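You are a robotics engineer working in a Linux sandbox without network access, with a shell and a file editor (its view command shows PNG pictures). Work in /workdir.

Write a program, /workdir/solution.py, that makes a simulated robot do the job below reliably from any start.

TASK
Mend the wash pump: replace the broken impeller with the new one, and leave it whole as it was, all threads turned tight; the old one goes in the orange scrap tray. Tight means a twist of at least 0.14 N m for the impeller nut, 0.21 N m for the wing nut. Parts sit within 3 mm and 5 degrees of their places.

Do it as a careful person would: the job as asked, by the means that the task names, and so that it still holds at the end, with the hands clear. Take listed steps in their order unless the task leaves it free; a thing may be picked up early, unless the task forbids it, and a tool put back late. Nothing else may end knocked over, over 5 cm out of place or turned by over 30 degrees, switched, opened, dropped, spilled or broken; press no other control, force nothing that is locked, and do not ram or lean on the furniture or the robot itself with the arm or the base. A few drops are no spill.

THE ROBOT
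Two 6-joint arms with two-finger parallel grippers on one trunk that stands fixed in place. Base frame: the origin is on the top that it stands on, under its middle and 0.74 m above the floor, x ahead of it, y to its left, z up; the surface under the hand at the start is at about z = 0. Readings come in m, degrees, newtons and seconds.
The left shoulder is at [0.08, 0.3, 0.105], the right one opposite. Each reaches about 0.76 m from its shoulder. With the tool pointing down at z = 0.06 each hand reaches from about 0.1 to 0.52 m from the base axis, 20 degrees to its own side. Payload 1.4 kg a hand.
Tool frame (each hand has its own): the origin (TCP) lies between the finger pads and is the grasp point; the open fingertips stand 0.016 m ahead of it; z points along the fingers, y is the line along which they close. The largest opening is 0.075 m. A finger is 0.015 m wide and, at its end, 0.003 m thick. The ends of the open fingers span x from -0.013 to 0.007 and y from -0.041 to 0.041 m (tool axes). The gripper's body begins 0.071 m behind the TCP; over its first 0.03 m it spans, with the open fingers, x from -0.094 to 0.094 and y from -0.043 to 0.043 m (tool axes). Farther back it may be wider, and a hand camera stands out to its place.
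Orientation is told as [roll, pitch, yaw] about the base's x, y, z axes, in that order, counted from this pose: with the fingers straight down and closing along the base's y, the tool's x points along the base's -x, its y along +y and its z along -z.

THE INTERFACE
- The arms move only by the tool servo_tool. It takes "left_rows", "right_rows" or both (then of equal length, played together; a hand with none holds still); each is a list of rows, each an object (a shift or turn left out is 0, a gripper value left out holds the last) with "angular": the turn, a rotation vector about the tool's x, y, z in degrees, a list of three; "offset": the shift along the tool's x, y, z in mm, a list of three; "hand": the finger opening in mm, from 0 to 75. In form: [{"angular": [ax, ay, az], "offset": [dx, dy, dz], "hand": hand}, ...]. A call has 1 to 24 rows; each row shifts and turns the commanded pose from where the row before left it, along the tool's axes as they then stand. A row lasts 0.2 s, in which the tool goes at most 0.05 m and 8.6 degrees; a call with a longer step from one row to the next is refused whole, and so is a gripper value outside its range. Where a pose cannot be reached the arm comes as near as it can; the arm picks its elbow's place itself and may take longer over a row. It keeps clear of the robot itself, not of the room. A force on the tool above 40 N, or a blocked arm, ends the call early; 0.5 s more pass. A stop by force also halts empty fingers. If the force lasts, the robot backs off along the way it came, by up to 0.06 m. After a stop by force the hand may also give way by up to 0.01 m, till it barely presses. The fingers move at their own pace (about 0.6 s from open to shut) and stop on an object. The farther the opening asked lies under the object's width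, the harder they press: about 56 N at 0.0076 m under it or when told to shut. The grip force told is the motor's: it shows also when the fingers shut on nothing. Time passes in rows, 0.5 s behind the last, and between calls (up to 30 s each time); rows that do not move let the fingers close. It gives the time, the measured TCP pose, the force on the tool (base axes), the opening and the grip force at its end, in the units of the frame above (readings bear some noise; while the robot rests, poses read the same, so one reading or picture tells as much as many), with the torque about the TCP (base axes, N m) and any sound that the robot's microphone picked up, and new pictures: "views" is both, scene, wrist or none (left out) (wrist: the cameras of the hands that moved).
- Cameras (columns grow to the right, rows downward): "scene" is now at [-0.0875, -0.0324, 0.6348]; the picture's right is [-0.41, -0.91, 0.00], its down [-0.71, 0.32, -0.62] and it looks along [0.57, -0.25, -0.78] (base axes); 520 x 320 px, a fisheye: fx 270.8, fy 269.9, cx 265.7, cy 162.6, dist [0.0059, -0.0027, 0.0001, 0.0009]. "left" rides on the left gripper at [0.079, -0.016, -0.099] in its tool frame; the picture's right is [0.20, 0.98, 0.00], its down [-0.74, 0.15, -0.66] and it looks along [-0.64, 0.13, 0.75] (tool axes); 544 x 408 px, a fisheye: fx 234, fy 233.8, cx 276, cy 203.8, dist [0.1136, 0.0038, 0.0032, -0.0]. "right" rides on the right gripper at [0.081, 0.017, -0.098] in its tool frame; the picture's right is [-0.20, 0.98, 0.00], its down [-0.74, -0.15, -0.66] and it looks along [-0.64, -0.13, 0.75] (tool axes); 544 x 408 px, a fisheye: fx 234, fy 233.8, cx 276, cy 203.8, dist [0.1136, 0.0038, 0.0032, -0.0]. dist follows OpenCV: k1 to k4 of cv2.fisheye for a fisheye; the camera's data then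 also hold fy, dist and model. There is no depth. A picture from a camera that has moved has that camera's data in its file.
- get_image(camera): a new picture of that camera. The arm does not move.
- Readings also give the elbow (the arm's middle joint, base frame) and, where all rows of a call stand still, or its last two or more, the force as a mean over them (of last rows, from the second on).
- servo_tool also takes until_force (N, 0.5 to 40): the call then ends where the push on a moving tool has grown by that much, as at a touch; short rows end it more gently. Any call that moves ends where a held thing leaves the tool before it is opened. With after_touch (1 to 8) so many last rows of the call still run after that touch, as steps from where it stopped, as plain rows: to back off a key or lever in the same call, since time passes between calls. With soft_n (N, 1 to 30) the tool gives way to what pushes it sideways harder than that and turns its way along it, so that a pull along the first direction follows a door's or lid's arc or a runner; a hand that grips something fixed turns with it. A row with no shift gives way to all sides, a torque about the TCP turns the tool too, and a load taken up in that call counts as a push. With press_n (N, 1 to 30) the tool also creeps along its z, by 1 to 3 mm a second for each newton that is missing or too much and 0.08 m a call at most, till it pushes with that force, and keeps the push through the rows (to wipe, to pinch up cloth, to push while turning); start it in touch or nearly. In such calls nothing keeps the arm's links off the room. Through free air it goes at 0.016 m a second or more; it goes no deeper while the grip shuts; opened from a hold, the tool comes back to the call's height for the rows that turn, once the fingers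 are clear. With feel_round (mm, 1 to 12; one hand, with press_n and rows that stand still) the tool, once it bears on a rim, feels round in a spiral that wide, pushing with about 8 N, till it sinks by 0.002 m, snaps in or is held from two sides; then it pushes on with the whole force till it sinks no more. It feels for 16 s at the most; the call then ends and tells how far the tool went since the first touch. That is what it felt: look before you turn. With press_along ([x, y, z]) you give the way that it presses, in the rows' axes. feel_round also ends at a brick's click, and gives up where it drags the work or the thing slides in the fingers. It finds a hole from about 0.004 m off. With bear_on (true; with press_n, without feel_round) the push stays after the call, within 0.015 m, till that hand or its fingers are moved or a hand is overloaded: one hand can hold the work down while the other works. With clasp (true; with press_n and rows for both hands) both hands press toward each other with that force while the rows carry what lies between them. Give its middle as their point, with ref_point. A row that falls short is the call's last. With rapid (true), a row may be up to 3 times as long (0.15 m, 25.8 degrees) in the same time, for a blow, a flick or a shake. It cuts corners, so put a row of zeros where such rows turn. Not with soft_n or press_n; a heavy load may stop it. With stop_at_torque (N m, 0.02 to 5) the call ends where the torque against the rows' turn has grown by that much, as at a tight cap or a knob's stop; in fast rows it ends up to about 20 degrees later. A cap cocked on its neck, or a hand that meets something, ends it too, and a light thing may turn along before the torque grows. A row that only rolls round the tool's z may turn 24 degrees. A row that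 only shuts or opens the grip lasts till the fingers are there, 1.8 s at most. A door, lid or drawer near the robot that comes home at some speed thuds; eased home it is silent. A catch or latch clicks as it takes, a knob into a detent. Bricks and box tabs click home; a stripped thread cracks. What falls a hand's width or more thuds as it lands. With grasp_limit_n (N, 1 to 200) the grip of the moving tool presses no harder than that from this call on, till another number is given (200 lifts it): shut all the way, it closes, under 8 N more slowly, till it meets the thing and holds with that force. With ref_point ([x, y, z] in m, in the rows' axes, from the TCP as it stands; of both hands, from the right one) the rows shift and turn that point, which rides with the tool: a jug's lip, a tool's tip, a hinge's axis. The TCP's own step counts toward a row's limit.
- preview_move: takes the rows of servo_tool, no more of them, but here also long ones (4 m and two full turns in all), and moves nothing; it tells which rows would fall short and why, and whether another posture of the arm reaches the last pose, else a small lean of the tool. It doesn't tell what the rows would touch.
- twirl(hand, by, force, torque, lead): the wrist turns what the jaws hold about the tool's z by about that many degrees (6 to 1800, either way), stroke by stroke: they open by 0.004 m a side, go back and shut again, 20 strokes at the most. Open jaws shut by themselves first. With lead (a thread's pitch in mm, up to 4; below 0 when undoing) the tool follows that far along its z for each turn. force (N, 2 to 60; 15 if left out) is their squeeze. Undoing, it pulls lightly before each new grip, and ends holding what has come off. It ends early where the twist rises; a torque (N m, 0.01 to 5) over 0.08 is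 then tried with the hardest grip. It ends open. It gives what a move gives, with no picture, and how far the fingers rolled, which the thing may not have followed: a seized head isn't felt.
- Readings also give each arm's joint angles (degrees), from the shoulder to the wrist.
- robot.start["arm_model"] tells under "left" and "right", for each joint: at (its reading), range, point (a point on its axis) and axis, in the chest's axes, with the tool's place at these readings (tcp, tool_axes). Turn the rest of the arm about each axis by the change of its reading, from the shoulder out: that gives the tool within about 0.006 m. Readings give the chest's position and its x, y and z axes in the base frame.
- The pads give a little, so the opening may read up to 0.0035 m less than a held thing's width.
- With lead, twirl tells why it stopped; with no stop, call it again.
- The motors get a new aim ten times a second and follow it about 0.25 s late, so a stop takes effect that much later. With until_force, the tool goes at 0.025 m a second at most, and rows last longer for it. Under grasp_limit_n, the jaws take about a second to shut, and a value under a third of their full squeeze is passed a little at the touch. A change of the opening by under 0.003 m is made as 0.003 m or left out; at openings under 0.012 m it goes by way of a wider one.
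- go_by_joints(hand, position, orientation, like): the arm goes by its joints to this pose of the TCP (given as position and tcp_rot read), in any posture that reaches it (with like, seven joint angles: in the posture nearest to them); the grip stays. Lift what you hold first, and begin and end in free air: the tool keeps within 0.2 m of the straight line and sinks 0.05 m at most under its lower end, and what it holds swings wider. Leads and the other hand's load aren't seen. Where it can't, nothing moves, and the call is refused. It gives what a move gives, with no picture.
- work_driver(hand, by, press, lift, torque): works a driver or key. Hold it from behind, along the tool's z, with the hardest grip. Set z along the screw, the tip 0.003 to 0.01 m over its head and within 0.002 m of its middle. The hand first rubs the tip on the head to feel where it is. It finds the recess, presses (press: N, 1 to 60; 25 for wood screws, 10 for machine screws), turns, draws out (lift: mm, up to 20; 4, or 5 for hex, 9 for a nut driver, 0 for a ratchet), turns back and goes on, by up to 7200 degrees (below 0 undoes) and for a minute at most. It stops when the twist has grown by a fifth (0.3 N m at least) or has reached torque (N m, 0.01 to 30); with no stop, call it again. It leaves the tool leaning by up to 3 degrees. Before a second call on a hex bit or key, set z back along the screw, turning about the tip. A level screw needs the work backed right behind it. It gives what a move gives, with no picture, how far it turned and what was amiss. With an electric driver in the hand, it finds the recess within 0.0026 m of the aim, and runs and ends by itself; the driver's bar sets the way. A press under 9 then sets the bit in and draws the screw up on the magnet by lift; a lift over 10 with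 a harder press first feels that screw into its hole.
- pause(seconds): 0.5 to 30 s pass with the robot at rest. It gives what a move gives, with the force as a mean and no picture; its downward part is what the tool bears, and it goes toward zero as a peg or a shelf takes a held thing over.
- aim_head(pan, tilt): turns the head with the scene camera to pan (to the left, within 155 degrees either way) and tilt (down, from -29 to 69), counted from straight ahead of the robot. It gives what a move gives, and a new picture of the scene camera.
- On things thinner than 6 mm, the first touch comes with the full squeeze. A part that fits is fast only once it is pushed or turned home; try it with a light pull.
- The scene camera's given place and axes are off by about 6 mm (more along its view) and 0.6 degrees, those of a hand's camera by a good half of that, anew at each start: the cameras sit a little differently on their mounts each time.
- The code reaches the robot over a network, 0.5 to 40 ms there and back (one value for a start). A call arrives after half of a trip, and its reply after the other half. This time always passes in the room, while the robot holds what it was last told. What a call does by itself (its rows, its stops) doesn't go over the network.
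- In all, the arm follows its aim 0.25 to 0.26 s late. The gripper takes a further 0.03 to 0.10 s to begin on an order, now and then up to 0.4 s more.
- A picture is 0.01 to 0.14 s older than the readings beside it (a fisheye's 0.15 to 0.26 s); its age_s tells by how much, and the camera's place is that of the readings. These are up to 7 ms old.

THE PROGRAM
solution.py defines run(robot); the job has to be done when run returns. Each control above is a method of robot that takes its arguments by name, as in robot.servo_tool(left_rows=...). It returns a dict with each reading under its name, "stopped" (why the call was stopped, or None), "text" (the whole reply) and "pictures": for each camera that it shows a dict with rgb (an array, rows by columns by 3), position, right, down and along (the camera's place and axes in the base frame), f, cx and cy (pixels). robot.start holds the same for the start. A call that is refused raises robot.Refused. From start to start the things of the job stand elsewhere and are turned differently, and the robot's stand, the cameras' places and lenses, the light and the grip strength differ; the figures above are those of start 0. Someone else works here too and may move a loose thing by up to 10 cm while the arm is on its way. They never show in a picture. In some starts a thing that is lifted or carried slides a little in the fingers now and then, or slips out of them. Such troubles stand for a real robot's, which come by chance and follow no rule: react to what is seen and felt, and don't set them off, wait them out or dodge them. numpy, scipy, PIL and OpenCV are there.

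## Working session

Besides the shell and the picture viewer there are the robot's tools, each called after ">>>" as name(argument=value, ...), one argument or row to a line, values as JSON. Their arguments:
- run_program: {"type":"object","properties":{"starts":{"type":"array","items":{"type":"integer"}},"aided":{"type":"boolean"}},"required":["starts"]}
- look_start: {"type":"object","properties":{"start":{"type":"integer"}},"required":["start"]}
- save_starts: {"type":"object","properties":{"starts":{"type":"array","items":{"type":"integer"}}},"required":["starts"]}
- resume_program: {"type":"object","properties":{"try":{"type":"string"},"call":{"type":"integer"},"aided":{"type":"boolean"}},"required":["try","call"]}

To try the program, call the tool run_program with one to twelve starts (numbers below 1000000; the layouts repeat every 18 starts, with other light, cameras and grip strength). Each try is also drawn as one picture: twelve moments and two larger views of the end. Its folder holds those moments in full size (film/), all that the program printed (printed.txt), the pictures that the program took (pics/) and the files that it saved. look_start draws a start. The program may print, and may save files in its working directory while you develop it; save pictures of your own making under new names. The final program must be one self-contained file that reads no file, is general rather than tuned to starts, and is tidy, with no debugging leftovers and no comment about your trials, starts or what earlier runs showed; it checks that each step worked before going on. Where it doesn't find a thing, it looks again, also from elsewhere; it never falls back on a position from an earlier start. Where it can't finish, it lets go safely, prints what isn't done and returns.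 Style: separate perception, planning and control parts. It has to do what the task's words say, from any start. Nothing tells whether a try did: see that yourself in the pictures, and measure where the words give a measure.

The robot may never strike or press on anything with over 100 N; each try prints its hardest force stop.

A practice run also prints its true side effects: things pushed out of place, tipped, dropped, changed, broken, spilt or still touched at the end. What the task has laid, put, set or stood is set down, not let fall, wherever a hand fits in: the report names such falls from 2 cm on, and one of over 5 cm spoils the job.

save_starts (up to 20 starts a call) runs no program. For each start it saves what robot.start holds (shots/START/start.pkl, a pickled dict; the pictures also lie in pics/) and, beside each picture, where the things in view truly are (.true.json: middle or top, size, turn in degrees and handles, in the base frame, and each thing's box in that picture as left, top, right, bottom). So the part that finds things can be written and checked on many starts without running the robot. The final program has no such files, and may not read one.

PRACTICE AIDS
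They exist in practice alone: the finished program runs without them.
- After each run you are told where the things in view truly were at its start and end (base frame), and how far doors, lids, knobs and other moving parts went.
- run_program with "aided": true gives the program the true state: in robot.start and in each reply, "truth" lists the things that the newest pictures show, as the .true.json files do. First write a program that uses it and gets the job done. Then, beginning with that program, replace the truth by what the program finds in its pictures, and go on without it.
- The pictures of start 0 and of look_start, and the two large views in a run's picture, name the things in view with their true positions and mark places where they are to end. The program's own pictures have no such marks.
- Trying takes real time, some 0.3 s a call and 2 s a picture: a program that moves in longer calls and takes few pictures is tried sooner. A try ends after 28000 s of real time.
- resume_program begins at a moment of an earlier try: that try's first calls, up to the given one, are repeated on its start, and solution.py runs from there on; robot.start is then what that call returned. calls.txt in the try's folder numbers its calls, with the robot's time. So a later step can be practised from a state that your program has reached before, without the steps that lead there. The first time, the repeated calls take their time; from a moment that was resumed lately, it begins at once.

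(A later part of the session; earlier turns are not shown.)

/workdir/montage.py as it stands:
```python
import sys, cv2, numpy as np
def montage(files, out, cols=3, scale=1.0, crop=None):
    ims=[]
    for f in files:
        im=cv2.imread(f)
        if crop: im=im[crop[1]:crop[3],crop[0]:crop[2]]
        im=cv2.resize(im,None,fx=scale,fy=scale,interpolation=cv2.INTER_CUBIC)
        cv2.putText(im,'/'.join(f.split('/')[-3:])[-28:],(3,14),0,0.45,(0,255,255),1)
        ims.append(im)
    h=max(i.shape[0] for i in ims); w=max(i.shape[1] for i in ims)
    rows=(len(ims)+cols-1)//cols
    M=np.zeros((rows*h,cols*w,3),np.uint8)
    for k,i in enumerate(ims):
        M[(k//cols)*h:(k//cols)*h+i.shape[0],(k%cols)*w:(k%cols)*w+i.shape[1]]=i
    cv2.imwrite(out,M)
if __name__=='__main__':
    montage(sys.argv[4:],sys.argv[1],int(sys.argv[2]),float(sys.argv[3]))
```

```bash
cd /workdir; cat dev/base0.py dev/tools.py; cat /tmp/p.py; cat /tmp/k.py; cat /tmp/f.py
```

```text
import numpy as np, cv2, pickle, time
from scipy.spatial.transform import Rotation as Rot
np.set_printoptions(precision=4,suppress=True,linewidth=170)
R0=np.diag([-1.,1,-1])
def rpy(r): return Rot.from_euler('xyz',r,degrees=True).as_matrix()@R0
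def to_rpy(R): return Rot.from_matrix(R@R0).as_euler('xyz',degrees=True)
LOG=[]
class Hand:
    def __init__(s,robot,side):
        s.robot=robot; s.side=side; s.upd(robot.start); s.cp,s.cR=s.p.copy(),s.R.copy()
    def upd(s,r):
        s.r=r; s.p=np.array(r[s.side+'_position']); s.R=rpy(r[s.side+'_tcp_rot']); s.q=np.array(r[s.side+'_joint angles'])
        s.F=np.array(r[s.side+'_wrist_force']); s.T=np.array(r[s.side+'_wrist_torque']); s.open=r[s.side+'_opening']; s.gf=r[s.side+'_grasp_force']
    def show(s,tag=''):
        print(f"[{s.r['t']:.1f}] {tag} {s.side} p{s.p*1000} rpy{to_rpy(s.R).round(1)} cmd-p{((s.cp-s.p)*1000).round(1)} cmd-R{np.degrees(Rot.from_matrix(s.cR@s.R.T).as_rotvec()).round(1)} F{s.F} T{s.T} open {s.open} gf {s.gf} q{s.q} stop={s.r['stopped']}")
    def rows_to(s,p,R,step=0.03,astep=7,hand=None):
        n=max(1,int(np.ceil(np.linalg.norm(p-s.cp)/step)),int(np.ceil(np.degrees(Rot.from_matrix(s.cR.T@R).magnitude())/astep)))
        rv=Rot.from_matrix(s.cR.T@R).as_rotvec()/n; dp=(p-s.cp)/n; Rk=s.cR.copy(); rows=[]
        for k in range(n):
            row={'offset':(Rk.T@dp*1000).tolist(),'angular':np.degrees(rv).tolist()}
            if hand is not None: row['hand']=hand
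            rows.append(row); Rk=Rk@Rot.from_rotvec(rv).as_matrix()
        return rows
    def servo(s,rows,**kw):
        r=s.robot.servo_tool(**{s.side+'_rows':rows},**kw); s.upd(r); return r
    def go(s,p,R,step=0.03,astep=7,hand=None,still=1,**kw):
        p=np.array(p,float); rows=s.rows_to(p,R,step,astep,hand)+[{}]*still
        while rows:
            r=s.servo(rows[:24],**kw); rows=rows[24:]
        s.cp,s.cR=p.copy(),R.copy(); return r
    def pic(s,tag):
        r=s.robot.get_image(camera=s.side); pic=r['pictures'][s.side]
        LOG.append(dict(tag=tag,side=s.side,pic=pic,p=s.p.copy(),R=s.R.copy(),q=s.q.copy(),open=s.open,truth=r.get('truth')))
        return pic
def dump(): pickle.dump(LOG,open('log.pkl','wb'))
import os,sys,pickle,glob,json
def load_src(names=None):
    code=''.join(open(f).read() for f in sorted(glob.glob('/workdir/src/*.py')) if names is None or os.path.basename(f)[0] in names)
    return code
def draw(view,pts,S=2,col=(0,0,255),im=None,gamma=0.75):
    import cv2,numpy as np
    if im is None: im=cv2.resize((255*(view.rgb[...,::-1]/255)**gamma).astype(np.uint8),None,fx=S,fy=S,interpolation=cv2.INTER_CUBIC)
    for u in view.project(pts):
        if np.abs(u).max()<2000: cv2.circle(im,tuple(int(a) for a in np.round(((u+.5)*S-.5)*16)),12,col,-1,cv2.LINE_AA,4)
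    return im
def tile(ims,cols,out):
    import cv2,numpy as np
    h=max(i.shape[0] for i in ims); w=max(i.shape[1] for i in ims); rows=(len(ims)+cols-1)//cols
    M=np.zeros((rows*h,cols*w,3),np.uint8)
    for k,i in enumerate(ims): M[(k//cols)*h:(k//cols)*h+i.shape[0],(k%cols)*w:(k%cols)*w+i.shape[1]]=i
    cv2.imwrite(out,M)
def bundle(G,build,dims,free,items,reaches=(4,3,2,1.5,1.5),verbose=True):
    """items: list of dict(view,T,cov,screen,[arg]); refines dims[free] and poses"""
    import numpy as np
    nudge,carry,inverse,step_of=G['nudge'],G['carry'],G['inverse'],G['step_of']
    d0=dict(dims)
    for it in items: it.setdefault('T0',it['T'])
    for reach in reaches:
        H=np.eye(len(free))*0.02; g=np.array([d0[k]-dims[k] for k in free])*0.02; sup=[]
        cache={}
        def shapes(arg):
            if repr(arg) not in cache:
                a=() if arg is None else (arg,)
                cache[repr(arg)]=[build(dims,*a)]+[build({**dims,k:dims[k]+0.01},*a) for k in free]
            return cache[repr(arg)]
        for it in items:
            sh=shapes(it.get('arg')); v=it['view']
            F=G['Fitter'](v,sh[0],it['T0'],it['cov'],it.get('screen')); fit=F.refine(it['T'],(reach,reach)); it['T']=T=fit.T; it['fit']=fit; it['F']=F; sup.append(fit.support)
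            eye=inverse(T)[:3,3]; E=sh[0].edges_from(eye)
            ok=v.shows(v.project(carry(T,E[:,:3])))&~F.screen.hides(carry(T,E[:,:3]),np.zeros(3))&~sh[0].hides(E[:,:3],eye)
            if ok.sum()<8: continue
            px,n=F.lay(E[ok],T); off,cl=F.search(px,n,E[ok][:,6],reach); w=cl/(1+(off/(reach/2.5))**2)**2/.36
            A=np.einsum('nij,ni->nj',F.rates(E[ok],T),n)
            B=np.array([((v.project(carry(T,s.edges_from(eye)[ok][:,:3]))-px)*n).sum(1)/0.01 for s in sh[1:]]).T
            AA=A.T@(A*w[:,None])+F.prior; AB=A.T@(B*w[:,None]); a=A.T@(w*off)-F.prior@step_of(inverse(it['T0'])@T)
            H+=B.T@(B*w[:,None])-AB.T@np.linalg.solve(AA,AB); g+=B.T@(w*off)-AB.T@np.linalg.solve(AA,a)
        s=np.linalg.solve(H,g)
        for k,x in zip(free,s): dims[k]+=float(np.clip(x,-3,3))
        if verbose: print(round(np.mean(sup),3),{k:round(dims[k],2) for k in free})
    if verbose: print('sd',dict(zip(free,np.sqrt(np.diag(np.linalg.inv(H))).round(2).tolist())))
    return dims
import sys; sys.path.insert(0,'dev')
from tools import *
exec(load_src('abd')); np.set_printoptions(precision=2,suppress=True,linewidth=170)
def rpy(r): return Rotation.from_euler('xyz',r,degrees=True).as_matrix()@TOOL_DOWN
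def gripper(o,m=1.5):
    s=Shape()
    for sg in (-1,1):
        s.block([(x,sg*(o/2+w),z) for x,w,z in [(6,0,17),(6,3,17),(-8,0,17),(-8,3,17),(6,7.5,-12),(-30,7.5,-12),(6,0,-12),(-32,0,-12)]],m)
        s.block([(x,sg*(o/2+w),z) for x,w,z in [(6,7.5,-12),(-30,7.5,-12),(6,0,-12),(-32,0,-12),(7,0,-66),(7,25,-66),(7,24,-50),(-75,0,-60),(-75,24,-60)]],m)
    s.block(box_corners((-90,8),(-52,52),(-58,-150)),m)
    return s
def assembled(d):
    s=Shape().ring(72,74,90).ring(72,d['zp'],60).tube(72,d['zp'],74)
    s.ring(d['rb'],d['zb'],72).tube(d['rb'],74,d['zb'],5).ring(d['rni'],134,48,-1).tube(d['rno'],d['zb'],134,bore=d['rni'])
    sp=pose((0,0,d['zs']),turn((0,-90,0)))
    s.tube(d['rs'],47,d['ls'],8,frame=sp).tube(d['rs']+1,d['ls'],82,frame=sp).ring(d['rs2'],d['le'],20,frame=sp)
    for a in (0,d['a'],-d['a']):
        f=pose(d['R']*direction(a))
        s.tube(d['re'],74,110,5,frame=f).ring(d['rh'],d['zh'],20,frame=f).ring(d['rbore'],d['zh'],10,-1,frame=f).tube(d['rh'],110,d['zh'],frame=f)
    s.outline([(x*d['bx'],y*d['by'],d['bz']) for x,y in ((1,1),(-1,1),(-1,-1),(1,-1))],14)
    return s
dims=dict(zp=68,rb=47.2,zb=110.5,rni=19,rno=22,zs=92,rs=12,ls=74,rs2=12,le=82,a=125,R=60,re=8,rh=7.5,zh=123.3,rbore=3.35,bx=55,by=55,bz=11)
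items=[]
import time
for run in (0,1,5):
    for e in pickle.load(open(f'runs/003_start{run}/log.pkl','rb'))[1:]:
        if e['tag']!='cal': continue
        t=[t for t in e['truth'] if t['name']=='wash pump motor'][0]; P=upright(t['centre'][0]*1000,t['centre'][1]*1000,0,t['yaw']+90)
        v=View(e['pic']); tool=pose(e['p']*1000,e['R'])
        it=dict(view=v,T=inverse(v.place)@P,cov=spread([7,7,7,3,3,3],inverse(P)@tool),screen=Shape().add(gripper(75,4),inverse(v.place)@tool),e=e,P=P,run=run,tool=tool)
        it['T0']=it['T']; t0=time.time(); f=Fitter(v,assembled(dims),it['T'],it['cov'],it['screen']).best(); it['T']=f.T
        print(run,e['side'],round(f.support,2),f.count,step_of(inverse(tool)@P@inverse(f.T)@inverse(v.given)@tool),round(time.time()-t0,2))
        items.append(it)
bundle(globals(),assembled,dims,[k for k in dims if k not in('rno','R')],[i for i in items if i['fit' if 0 else 'e']['side']=='right'],(4,4,3,2,1.5,1.5))
bundle(globals(),assembled,dims,['a'],items,(3,2,1.5))
pickle.dump([dict(run=i['run'],side=i['e']['side'],q=i['e']['q'],tool=i['tool'],given=i['view'].given,T=i['T'],P=i['P'],info=i['fit'].information,sup=i['fit'].support) for i in items],open('/tmp/cal.pkl','wb'))
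tile([draw(i['view'],carry(i['T'],i['F'].visible(i['T'])[:,:3]))[:560,200:900] for i in items[::10]],3,'v/a.png')
import sys; sys.path.insert(0,'dev')
from tools import *
exec(load_src('abd')); np.set_printoptions(precision=2,suppress=True,linewidth=170)
D=pickle.load(open('/tmp/cal.pkl','rb'))
IDX=[0,1,3,4,5,6]
def chain(m,q,dq=np.zeros(6)):
    T=np.eye(4); ax=[]
    for k,i in enumerate(IDX):
        a=np.array(m['axis'][i]); a/=np.linalg.norm(a); p=np.array(m['point'][i])*1000+[0,0,105]
        ax.append((carry(T,p),T[:3,:3]@a)); T=T@turned(np.eye(4),a*(q[i]+dq[k]-m['at'][i]),p)
    u,_,vt=np.linalg.svd(np.array(m['tool_axes']).T)
    return T@pose(np.array(m['tcp'])*1000+[0,0,105],u@vt),ax
def torque(m,q):
    T,ax=chain(m,q)
    masses=[((ax[1][0]+ax[2][0])/2,1.2,2),((ax[2][0]+ax[3][0])/2,1.0,3),(ax[4][0],.45,4),(carry(T,(-44,0,-110)),.8,6)]
    return np.array([sum(np.cross((c-p)/1000,[0,0,-9.81*w])@a for c,w,n in masses if n>k) for k,(p,a) in enumerate(ax)])
for run in (0,1,5):
  st=pickle.load(open(f'shots/{run}/start.pkl','rb'))
  for side in ('right','left'):
    m=st['arm_model'][side]; ds=[d for d in D if d['run']==run and d['side']==side and d['sup']>.62]
    e=np.array([step_of(inverse(chain(m,d['q'])[0])@d['tool']) for d in ds]); print(run,side,len(ds),'fk-vs-read',e.mean(0),e.std(0))
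    mount0=[inverse(d['tool'])@d['given'] for d in ds]; M0=mount0[0]@nudge(np.mean([step_of(inverse(mount0[0])@M) for M in mount0],0))
    tq=[torque(m,d['q']) for d in ds]
    for mode in (0,1):
        def res(x):
            out=[]
            for d,t in zip(ds,tq):
                dq=x[:6].copy()
                if mode: dq[1:4]+=x[15:18]*t[1:4]
                flange=d['given']@inverse(M0)
                tool=chain(m,d['q'],dq)[0]@inverse(chain(m,d['q'])[0])@flange
                tool2=d['P']@nudge([x[12],x[13],0,0,0,x[14]])@inverse(d['T'])@inverse(nudge(x[6:12])@M0)
                out.append(step_of(inverse(tool)@tool2))
            return np.array(out)
        sig=np.r_[[3]*6,4,4,4,.4,.4,.4,.5,.5,.4,1,1,1]
        r=least_squares(lambda x:np.r_[(res(x)/[.3,.3,.3,.15,.15,.1]).ravel(),x/sig],np.zeros(18),loss='soft_l1')
        print('  dq',r.x[:6],'mount',r.x[6:12],'P',r.x[12:15],'c',r.x[15:],'rms',res(r.x).std(0))
import sys; sys.path.insert(0,'dev')
from vis0 import *
sets=[]
for run in (0,1,5):
    L=[e for e in pickle.load(open(f'runs/003_start{run}/log.pkl','rb'))[1:] if e['tag']=='finger']
    for side in ('right','left'):
        es=[e for e in L if e['side']==side and e['open']>0.01]
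        sets.append((side,[(Cam(e['pic']),e['open']*500) for e in es],es))
NOM={}
for side,v,es in sets:
    P=np.mean([(c.p-e['p']*1000)@e['R'] for (c,o),e in zip(v,es)],0); R=Rot.from_matrix([e['R'].T@c.R for (c,o),e in zip(v,es)]).mean()
    print(side,P,R.as_rotvec(degrees=True)); NOM[id(v)]=(P,R.as_matrix())
# geometry
g0=dict(xf=5,ztip=16,wi=0,xb0=-3,xb1=-55,nw0=2,nw1=7.5,nz1=-11,nw2=25,nz2=-53,fw0=2,fw1=7,fz1=-7,fw2=22,fz2=-46,xtip=4,xf2=5,wtip=1)
names=list(g0); G=len(names)
def model(g,o,eye):
    d=dict(zip(names,g)); X=[];T=[];ID=[]
    xf=lambda z:d['xf']+(d['xf2']-d['xf'])*(16-z)/66
    for s in (-1,1):
        k='n' if s*eye[1]>0 else 'f'
        z1,z2=d[k+'z1'],{'n':-50,'f':-44}[k]
        segs=[((xf(14),d[k+'w0'],14),(xf(z1),d[k+'w1'],z1),10),((xf(z1),d[k+'w1'],z1),(xf(z2),d[k+'w2'],z2),16)]
        if s*eye[1]<o-3: segs.append(((d['xb0'],d['wi'],8),(d['xb1'],d['wi'],-35),20))
        elif s*eye[1]>o+3: segs.append(((xf(14),d['wi'],14),(xf(-40),d['wi'],-40),20))
        segs.append(((d['xtip'],d['wtip']-.2,d['ztip']),(d['xtip'],d['wtip']+.2,d['ztip']),2))
        for k,(a,b,n) in enumerate(segs):
            a=np.array(a);b=np.array(b); t=np.linspace(.1,.9,n)[:,None]; P=a+(b-a)*t; P[:,1]=s*(P[:,1]+o); X.append(P)
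            tt=(b-a)*[1,s,1]; T.append(np.tile(tt/np.linalg.norm(tt),(n,1))); ID+= [k+(5 if n==2 else 0)]*n
    return np.vstack(X),np.vstack(T),np.array(ID)
def pose(v,x):
    P,R=NOM[id(v)]; return P+x[:3],Rot.from_rotvec(x[3:6],degrees=True).as_matrix()@R
x=np.r_[list(g0.values()),np.zeros(6*len(sets))]
# coarse start: tips
for k,(side,v,es) in enumerate(sets):
    best=None
    for dx in range(-8,9,2):
      for dy in range(-8,9,2):
        for dz in range(-8,9,4):
            sc=0
            for c,o in v:
                p,R=pose(v,np.array([dx,dy,dz,0,0,0.])); X,T,ID=model(x[:G],o,p); e,n,w=edge_search(c,X,T,p,R,1.5,0,c.rgb.astype(np.float32)); sc+=(np.minimum(w,25)*np.where(ID>4,5,1)).sum()
            if best is None or sc>best[0]: best=(sc,dx,dy,dz)
    x[G+6*k:G+6*k+3]=best[1:]; print(best)
for it,rng in enumerate([5,4,3,3,2,2,1.5,1.5,1.5]):
    obs=[]
    for k,(side,v,es) in enumerate(sets):
        p,R=pose(v,x[G+6*k:])
        for c,o in v:
            X,T,ID=model(x[:G],o,p); e,n,w=edge_search(c,X,T,p,R,rng,0); obs.append((k,c,o,p,w>10,e,n,ID))
    def f(x):
        r=[]
        for k,c,o,eye,ok,e,n,ID in obs:
            X,_,_=model(x[:G],o,eye); r.append(((c.proj(X[ok],*pose(sets[k][1],x[G+6*k:]))-e[ok])*n[ok]).sum(1))
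        r.append((x[G:].reshape(-1,6)/[10,10,10,.6,.6,.6]).ravel()); r.append([(x[1]-16)*10,(x[G-1]-1)*10,(x[0]-x[15]-1)*2]); r.append((x[:G]-list(g0.values()))/20)
        return np.concatenate(r)
    r=least_squares(f,x,loss='cauchy',f_scale=max(.3,rng/5),max_nfev=8); x=r.x
    print({a:float(b) for a,b in zip(names,x[:G].round(2))},np.median(np.abs(r.fun)))
print(x[G:].reshape(-1,6))
ims=[]
for k,c,o,eye,ok,e,n,ID in [obs[i] for i in (12,14,15,17)]:
    c.rgb=(255*np.clip(c.rgb/160,0,1)**.6).astype(np.uint8)
    ims.append(draw(c,model(x[:G],o,eye)[0],3,*pose(sets[k][1],x[G+6*k:]))[420:960,400:1380])
tile(ims,2,'v/a.png')
```

View /workdir/start0/pics/000_scene.png

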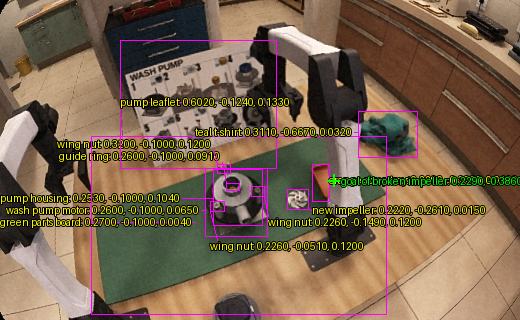

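```bash
cd /workdir; python3 -c "
import pickle,json
s=pickle.load(open('shots/0/start.pkl','rb'))
print(s.keys())
print(json.dumps(s['arm_model']))
print(s['text'] if 'text' in s else '')
"; ls shots/0/pics; cat shots/0/pics/*scene*.true.json; ls runs/003_start0/pics | head -50; cat dev/t2.py
```

```text
dict_keys(['stopped', 'text', 't', 'left_position', 'left_tcp_rot', 'left_wrist_force', 'left_wrist_torque', 'left_opening', 'left_grasp_force', 'left_joint angles', 'left_elbow', 'right_position', 'right_tcp_rot', 'right_wrist_force', 'right_wrist_torque', 'right_opening', 'right_grasp_force', 'right_joint angles', 'right_elbow', 'chest position', 'chest axes', 'head pan, tilt', 'pictures', 'arm_model'])
{"left": {"at": [0.21, 24.81, 0.0, 72.63, 82.73, 89.63, 0.54], "range": [[-148.0, 173.0], [-88.0, 118.0], [0.0, 0.0], [2.0, 175.0], [-88.0, 88.0], [2.0, 178.0], [-118.0, 118.0]], "point": [[0.06, 0.3, -0.0409], [0.08, 0.2999, 0.0], [0.08, 0.2999, 0.0], [0.1908, 0.2995, 0.2397], [0.4415, 0.2986, 0.2674], [0.4808, 0.2984, 0.1933], [0.4412, 0.2984, 0.1581]], "axis": [[0.0, 0.0, -1.0], [0.0037, 1.0, 0.0], [0.0, 0.0, 0.0], [0.0037, 1.0, 0.0], [0.0037, 1.0, 0.0], [1.0, -0.0037, -0.0029], [0.0029, 0.0064, 1.0]], "slides": [false, false, false, false, false, false, false], "tcp": [0.3968, 0.2973, 0.0273], "tool_axes": [[-1.0, -0.0058, 0.003], [-0.0058, 1.0, -0.0064], [-0.0029, -0.0064, -1.0]]}, "right": {"at": [0.18, 24.82, 0.0, 72.82, 81.98, 89.87, 0.54], "range": [[-148.0, 173.0], [-88.0, 118.0], [0.0, 0.0], [2.0, 175.0], [-88.0, 88.0], [2.0, 178.0], [-118.0, 118.0]], "point": [[0.06, -0.3, -0.0409], [0.08, -0.2999, 0.0], [0.08, -0.2999, 0.0], [0.1908, -0.2996, 0.2397], [0.4416, -0.2988, 0.2665], [0.4816, -0.2987, 0.1928], [0.4423, -0.2987, 0.1573]], "axis": [[0.0, 0.0, 1.0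], [-0.0031, 1.0, 0.0], [0.0, 0.0, 0.0], [-0.0031, 1.0, 0.0], [-0.0031, 1.0, 0.0], [-1.0, -0.0031, -0.0067], [0.0066, 0.0022, -1.0]], "slides": [false, false, false, false, false, false, false], "tcp": [0.3992, -0.2982, 0.026], "tool_axes": [[-1.0, 0.0063, -0.0066], [0.0063, 1.0, 0.0022], [0.0066, 0.0022, -1.0]]}}
t: 0.0
left_position: [0.3969, 0.2973, 0.1324]
left_tcp_rot: [-0.4, 0.2, 0.3]
left_wrist_force: [-0.8, -0.5, -0.2]
left_wrist_torque: [0.01, 0.0, -0.02]
left_opening: 0.075
left_grasp_force: 0.1
left_joint angles: [0.2, 24.8, 0.0, 72.6, 82.7, 89.6, 0.5]
left_elbow: [0.191, 0.2991, 0.3448]
right_position: [0.399, -0.2982, 0.1311]
right_tcp_rot: [0.1, -0.4, -0.4]
right_wrist_force: [0.5, -0.6, 0.1]
right_wrist_torque: [0.02, -0.01, 0.02]
right_opening: 0.075
right_grasp_force: 0.1
right_joint angles: [0.2, 24.8, 0.0, 72.8, 82.0, 89.9, 0.5]
right_elbow: [0.1911, -0.3, 0.345]
chest position: [0.0001, 0.0001, 0.105]
chest axes: [[1.0, 0.0, 0.0], [0.0, 1.0, 0.0], [0.0, 0.0, 1.0]]
head pan, tilt: [-24.1, 51.3]
000_left.json
000_left.png
000_left.true.json
000_right.json
000_right.png
000_right.true.json
000_scene.json
000_scene.png
000_scene.true.json
{"time_s": 0.0, "things": [{"name": "new impeller", "centre": [0.222, -0.261, 0.015], "size": [0.054, 0.054, 0.013], "yaw": 57.0, "tilt": 0, "foot_top_z": [0.008, 0.021], "box": [287, 189, 308, 209]}, {"name": "guide ring", "centre": [0.26, -0.1, 0.091], "size": [0.076, 0.076, 0.034], "yaw": -90.0, "tilt": 0, "foot_top_z": [0.074, 0.108], "box": [226, 183, 239, 190]}, {"name": "pump housing", "centre": [0.253, -0.1, 0.104], "size": [0.115, 0.15, 0.06], "yaw": -90.0, "tilt": 0, "foot_top_z": [0.074, 0.134], "box": [213, 169, 262, 225]}, {"name": "wing nut", "centre": [0.32, -0.1, 0.12], "size": [0.032, 0.015, 0.02], "yaw":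 -90.0, "tilt": 0, "foot_top_z": [0.11, 0.13], "box": [217, 164, 230, 173]}, {"name": "wing nut", "centre": [0.226, -0.051, 0.12], "size": [0.032, 0.015, 0.02], "yaw": -90.0, "tilt": 0, "foot_top_z": [0.11, 0.13], "box": [210, 201, 224, 211]}, {"name": "wing nut", "centre": [0.226, -0.149, 0.12], "size": [0.032, 0.015, 0.02], "yaw": -90.0, "tilt": 0, "foot_top_z": [0.11, 0.13], "box": [251, 186, 264, 196]}, {"name": "scrap", "top": [0.229, -0.386, 0.012], "size": [0.104, 0.104], "yaw": 171.0}, {"name": "orange scrap tray", "centre": [0.229, -0.386, 0.019], "size": [0.11, 0.11, 0.022], "yaw": 171.0, "tilt": 0, "foot_top_z": [0.008, 0.03], "box": [312, 164, 329, 201]}, {"name": "wash pump motor", "centre": [0.26, -0.1, 0.065], "size": [0.144, 0.144, 0.113], "yaw": -90.0, "tilt": 0, "foot_top_z": [0.008, 0.121], "box": [205, 168, 267, 236]}, {"name": "pump leaflet", "centre": [0.602, -0.124, 0.133], "size": [0.42, 0.193, 0.265], "yaw": -90.0, "tilt": 0, "foot_top_z": [0.0, 0.265], "box": [120, 40, 276, 168]}, {"name": "green parts board", "centre": [0.27, -0.1, 0.004], "size": [0.82, 0.29, 0.008], "yaw": -90.0, "tilt": 0, "foot_top_z": [0.0, 0.008], "box": [91, 136, 386, 314]}, {"name": "teal t-shirt", "centre": [0.311, -0.667, 0.032], "corners": [[0.355, -0.568, 0.002], [0.211, -0.738, 0.004], [0.26, -0.768, 0.004], [0.428, -0.62, 0.008]], "top_z": 0.111, "own_corners": [[0.315, -0.746, 0.001], [0.307, -0.674, 0.001], [0.409, -0.618, 0.001], [0.234, -0.722, 0.001]], "lies_open": 0.21, "neck": [0.333, -0.583, 0.005], "box": [358, 111, 417, 157]}]}000_left.json
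000_left.png
000_right.json
000_right.png
000_scene.json
000_scene.png
003_right.json
003_right.png
006_right.json
006_right.png
008_right.json
008_right.png
010_right.json
010_right.png
013_right.json
013_right.png
015_right.json
015_right.png
017_right.json
017_right.png
020_right.json
020_right.png
022_right.json
022_right.png
024_right.json
024_right.png
027_right.json
027_right.png
029_right.json
029_right.png
031_right.json
031_right.png
034_right.json
034_right.png
037_right.json
037_right.png
040_right.json
040_right.png
042_right.json
042_right.png
046_right.json
046_right.png
048_right.json
048_right.png
050_right.json
050_right.png
052_right.json
052_right.png
083_left.json
083_left.png
def run(robot):
    H={s:Hand(robot,s) for s in ('left','right')}
    T={t['name']:t for t in robot.start['truth']}; c=np.array(T['wash pump motor']['centre']); c[2]=0
    LOG.append(dict(start={k:v for k,v in robot.start.items()}))
    rng=np.random.default_rng(1)
    try:
      for side,sg in (('right',-1),('left',1)):
        h=H[side]; home=(h.cp.copy(),h.cR.copy())
        b=np.array([0.06,0.3*sg,0]); az=np.degrees(np.arctan2(*(c-b)[1::-1])); u=(c-b)/np.linalg.norm(c-b); v=np.array([-u[1],u[0],0])
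        h.go([0.33,0.3*sg,0.19],rpy([0,-15,0]))
        for (a,l,z,tilt,yaw) in [(0,0,.19,18,0),(0,0,.175,15,45),(0,0,.175,12,90),(-.05,0,.175,12,90),(-.03,.04,.18,15,60),(0,-.05,.18,18,20),(0.04,0,.18,22,0),(-.05,0,.18,10,0),(0,0,.175,15,-45),(0,0,.175,12,-90),(-.05,-.02,.175,10,-90),(0,.05,.19,20,-30),(0.02,0,.24,35,0),(-0.06,0,.24,25,0)]:
            R=Rot.from_rotvec(-v*np.radians(tilt)).as_matrix()@rpy([0,0,az+yaw])
            h.go(c+a*u+l*v+[0,0,z],R,still=2); h.show(); h.pic('cal')
            if 'short' in h.r['text'] or h.r['stopped']: print(h.r['text'])
        h.go(np.array([0.26,c[1]+0.2*sg,0.19]),rpy([0,-15,0]))
        for (dx,dy,z,yaw) in [(0,.14,.06,40),(0.05,.16,.1,-20),(-0.1,.14,.06,30)]:
            h.go(c+[dx,dy*sg,z],rpy([0,0,-sg*yaw]),still=2); h.show(); h.pic('low')
        h.go(c+[0,.2*sg,.07],rpy([0,0,0]),still=2)
        for o in (0,20,45,75):
            h.servo([{'hand':o}]+[{}]*2); h.show('grip'); h.pic('finger')
        if side=='right':
          for d in [(1,0,0),(1,0,0),(1,0,0),(1,0,0),(-1,0,0),(-1,0,0),(-1,0,0),(-1,0,0),(0,0,1),(0,0,1),(0,0,1),(0,0,-1),(0,0,-1),(0,0,-1),(0,1,0),(0,1,0),(0,-1,0),(0,-1,0),(10,0,15),(0,0,0),(-10,0,-15),(0,0,0)]:
            h.cp=h.cp+h.cR@np.array(d)/1000; h.servo([{'offset':list(d)},{}]); h.show(str(d))
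          print(h.r['text'])
        h.go([0.33,0.3*sg,0.15],rpy([0,-15,0]))
    finally: dump()
```

```bash
cd /workdir; ls runs/002_start0/pics/*.png | wc -l; python3 montage.py v/m.png 4 0.9 $(ls runs/002_start0/pics/*.png | head -16); cat dev/t1.py
```

```text
21
def run(robot):
    L=Hand(robot,'left'); Rr=Hand(robot,'right')
    try:
        Rr.go([0.36,-0.30,0.22],rpy([0,-30,0])); Rr.show('up')
        Rr.go([0.42,-0.22,0.20],rpy([0,-35,0])); Rr.show('leaf'); Rr.pic('leaf1')
        Rr.go([0.44,-0.14,0.20],rpy([0,-35,0])); Rr.show('leaf'); Rr.pic('leaf2')
        Rr.go([0.44,-0.03,0.20],rpy([0,-35,10])); Rr.show('leaf'); Rr.pic('leaf3')
        Rr.go([0.44,-0.03,0.27],rpy([0,-40,10])); Rr.show('leaf'); Rr.pic('leaf3')
        Rr.go([0.44,-0.14,0.27],rpy([0,-40,0])); Rr.show('leaf'); Rr.pic('leaf3')
        Rr.go([0.44,-0.24,0.27],rpy([0,-40,0])); Rr.show('leaf'); Rr.pic('leaf3')
        Rr.go([0.26,-0.1,0.20],rpy([0,-15,45])); Rr.show('pump'); Rr.pic('pump')
        Rr.go([0.26,-0.1,0.17],rpy([0,0,45])); Rr.show('pump'); Rr.pic('pump')
        Rr.go([0.26,-0.1,0.17],rpy([0,0,0])); Rr.show('pump'); Rr.pic('pump')
        Rr.go([0.26,-0.1,0.17],rpy([0,0,-60])); Rr.show('pump'); Rr.pic('pump')
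        Rr.go([0.26,-0.1,0.17],rpy([0,0,100])); Rr.show('pump'); Rr.pic('pump')
        Rr.go([0.26,-0.1,0.17],rpy([0,0,150])); Rr.show('pump'); Rr.pic('pump')
        Rr.go([0.222,-0.261,0.17],rpy([0,0,30])); Rr.show('imp'); Rr.pic('imp')
        Rr.go([0.222,-0.261,0.05],rpy([0,0,30])); Rr.show('imp'); Rr.pic('imp')
        Rr.go([0.21,-0.261,0.035],rpy([0,0,30])); Rr.show('imp'); Rr.pic('imp')
        Rr.go([0.21,-0.261,0.06],rpy([0,0,30]),hand=0); Rr.show('imp'); Rr.pic('imp')
        Rr.go([0.21,-0.261,0.06],rpy([0,0,30]),hand=20); Rr.show('imp'); Rr.pic('imp')
        Rr.go([0.21,-0.261,0.06],rpy([0,0,30]),hand=40); Rr.show('imp'); Rr.pic('imp')
        print(Rr.r['text'])
    finally: dump()
```

View /workdir/v/m.png

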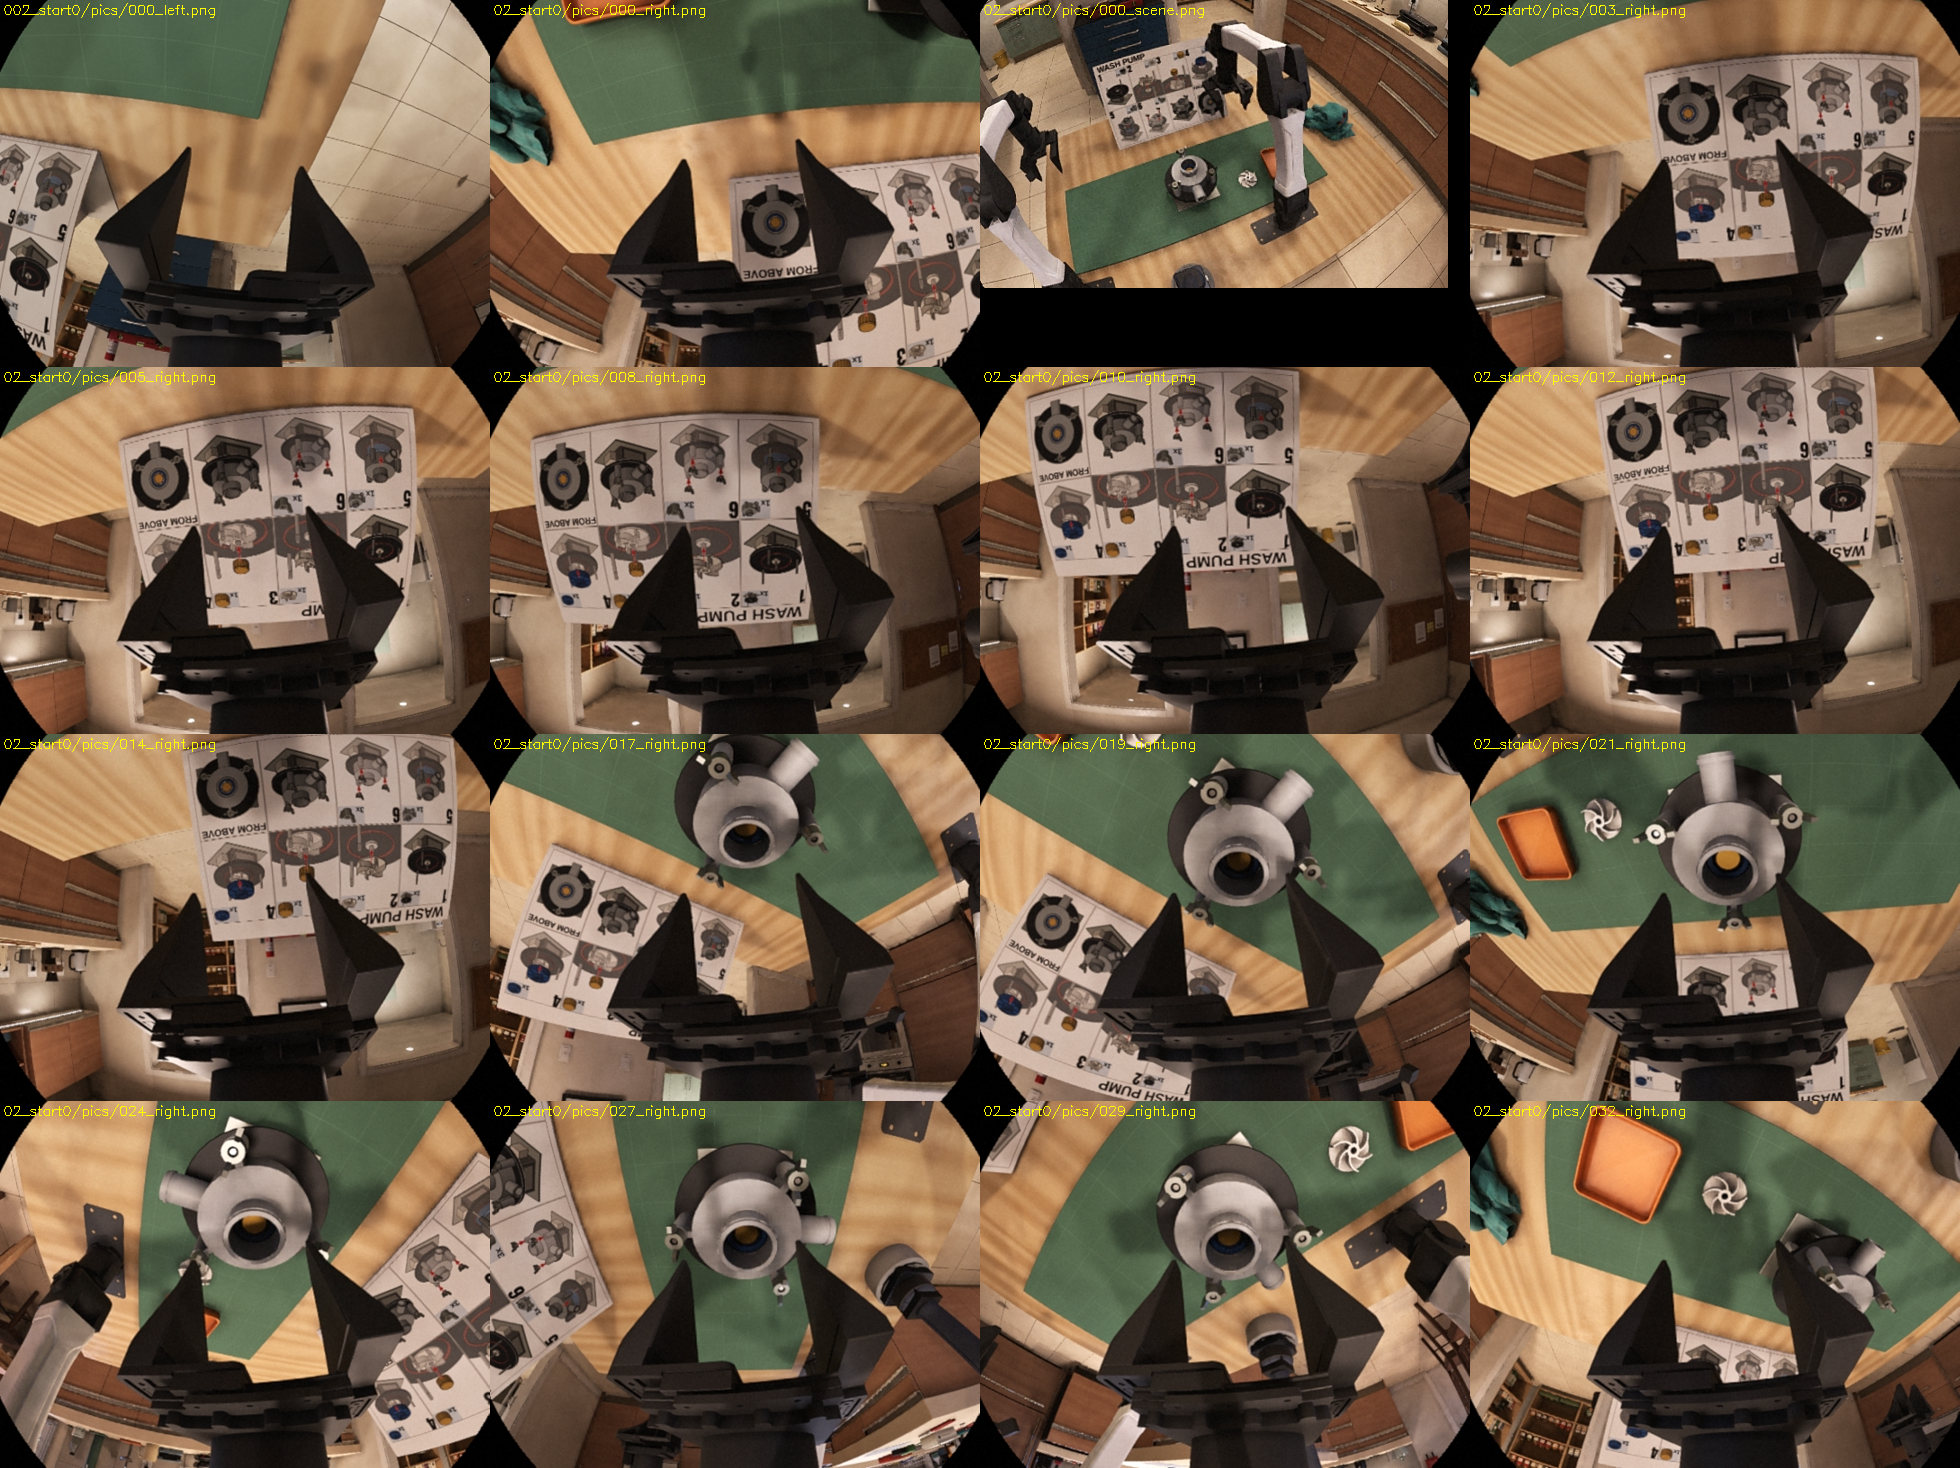

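```bash
cd /workdir; python3 -c "
import cv2,numpy as np
a=cv2.imread('runs/002_start0/pics/010_right.png')[20:250,40:380][::-1,::-1]
b=cv2.imread('runs/002_start0/pics/008_right.png')[50:280,40:380][::-1,::-1]
m=np.vstack([a,b]); m=cv2.resize(m,None,fx=4,fy=4,interpolation=cv2.INTER_CUBIC); cv2.imwrite('v/a.png',(255*(m/255)**0.8).astype(np.uint8))
"
```

```text
(no output)
```

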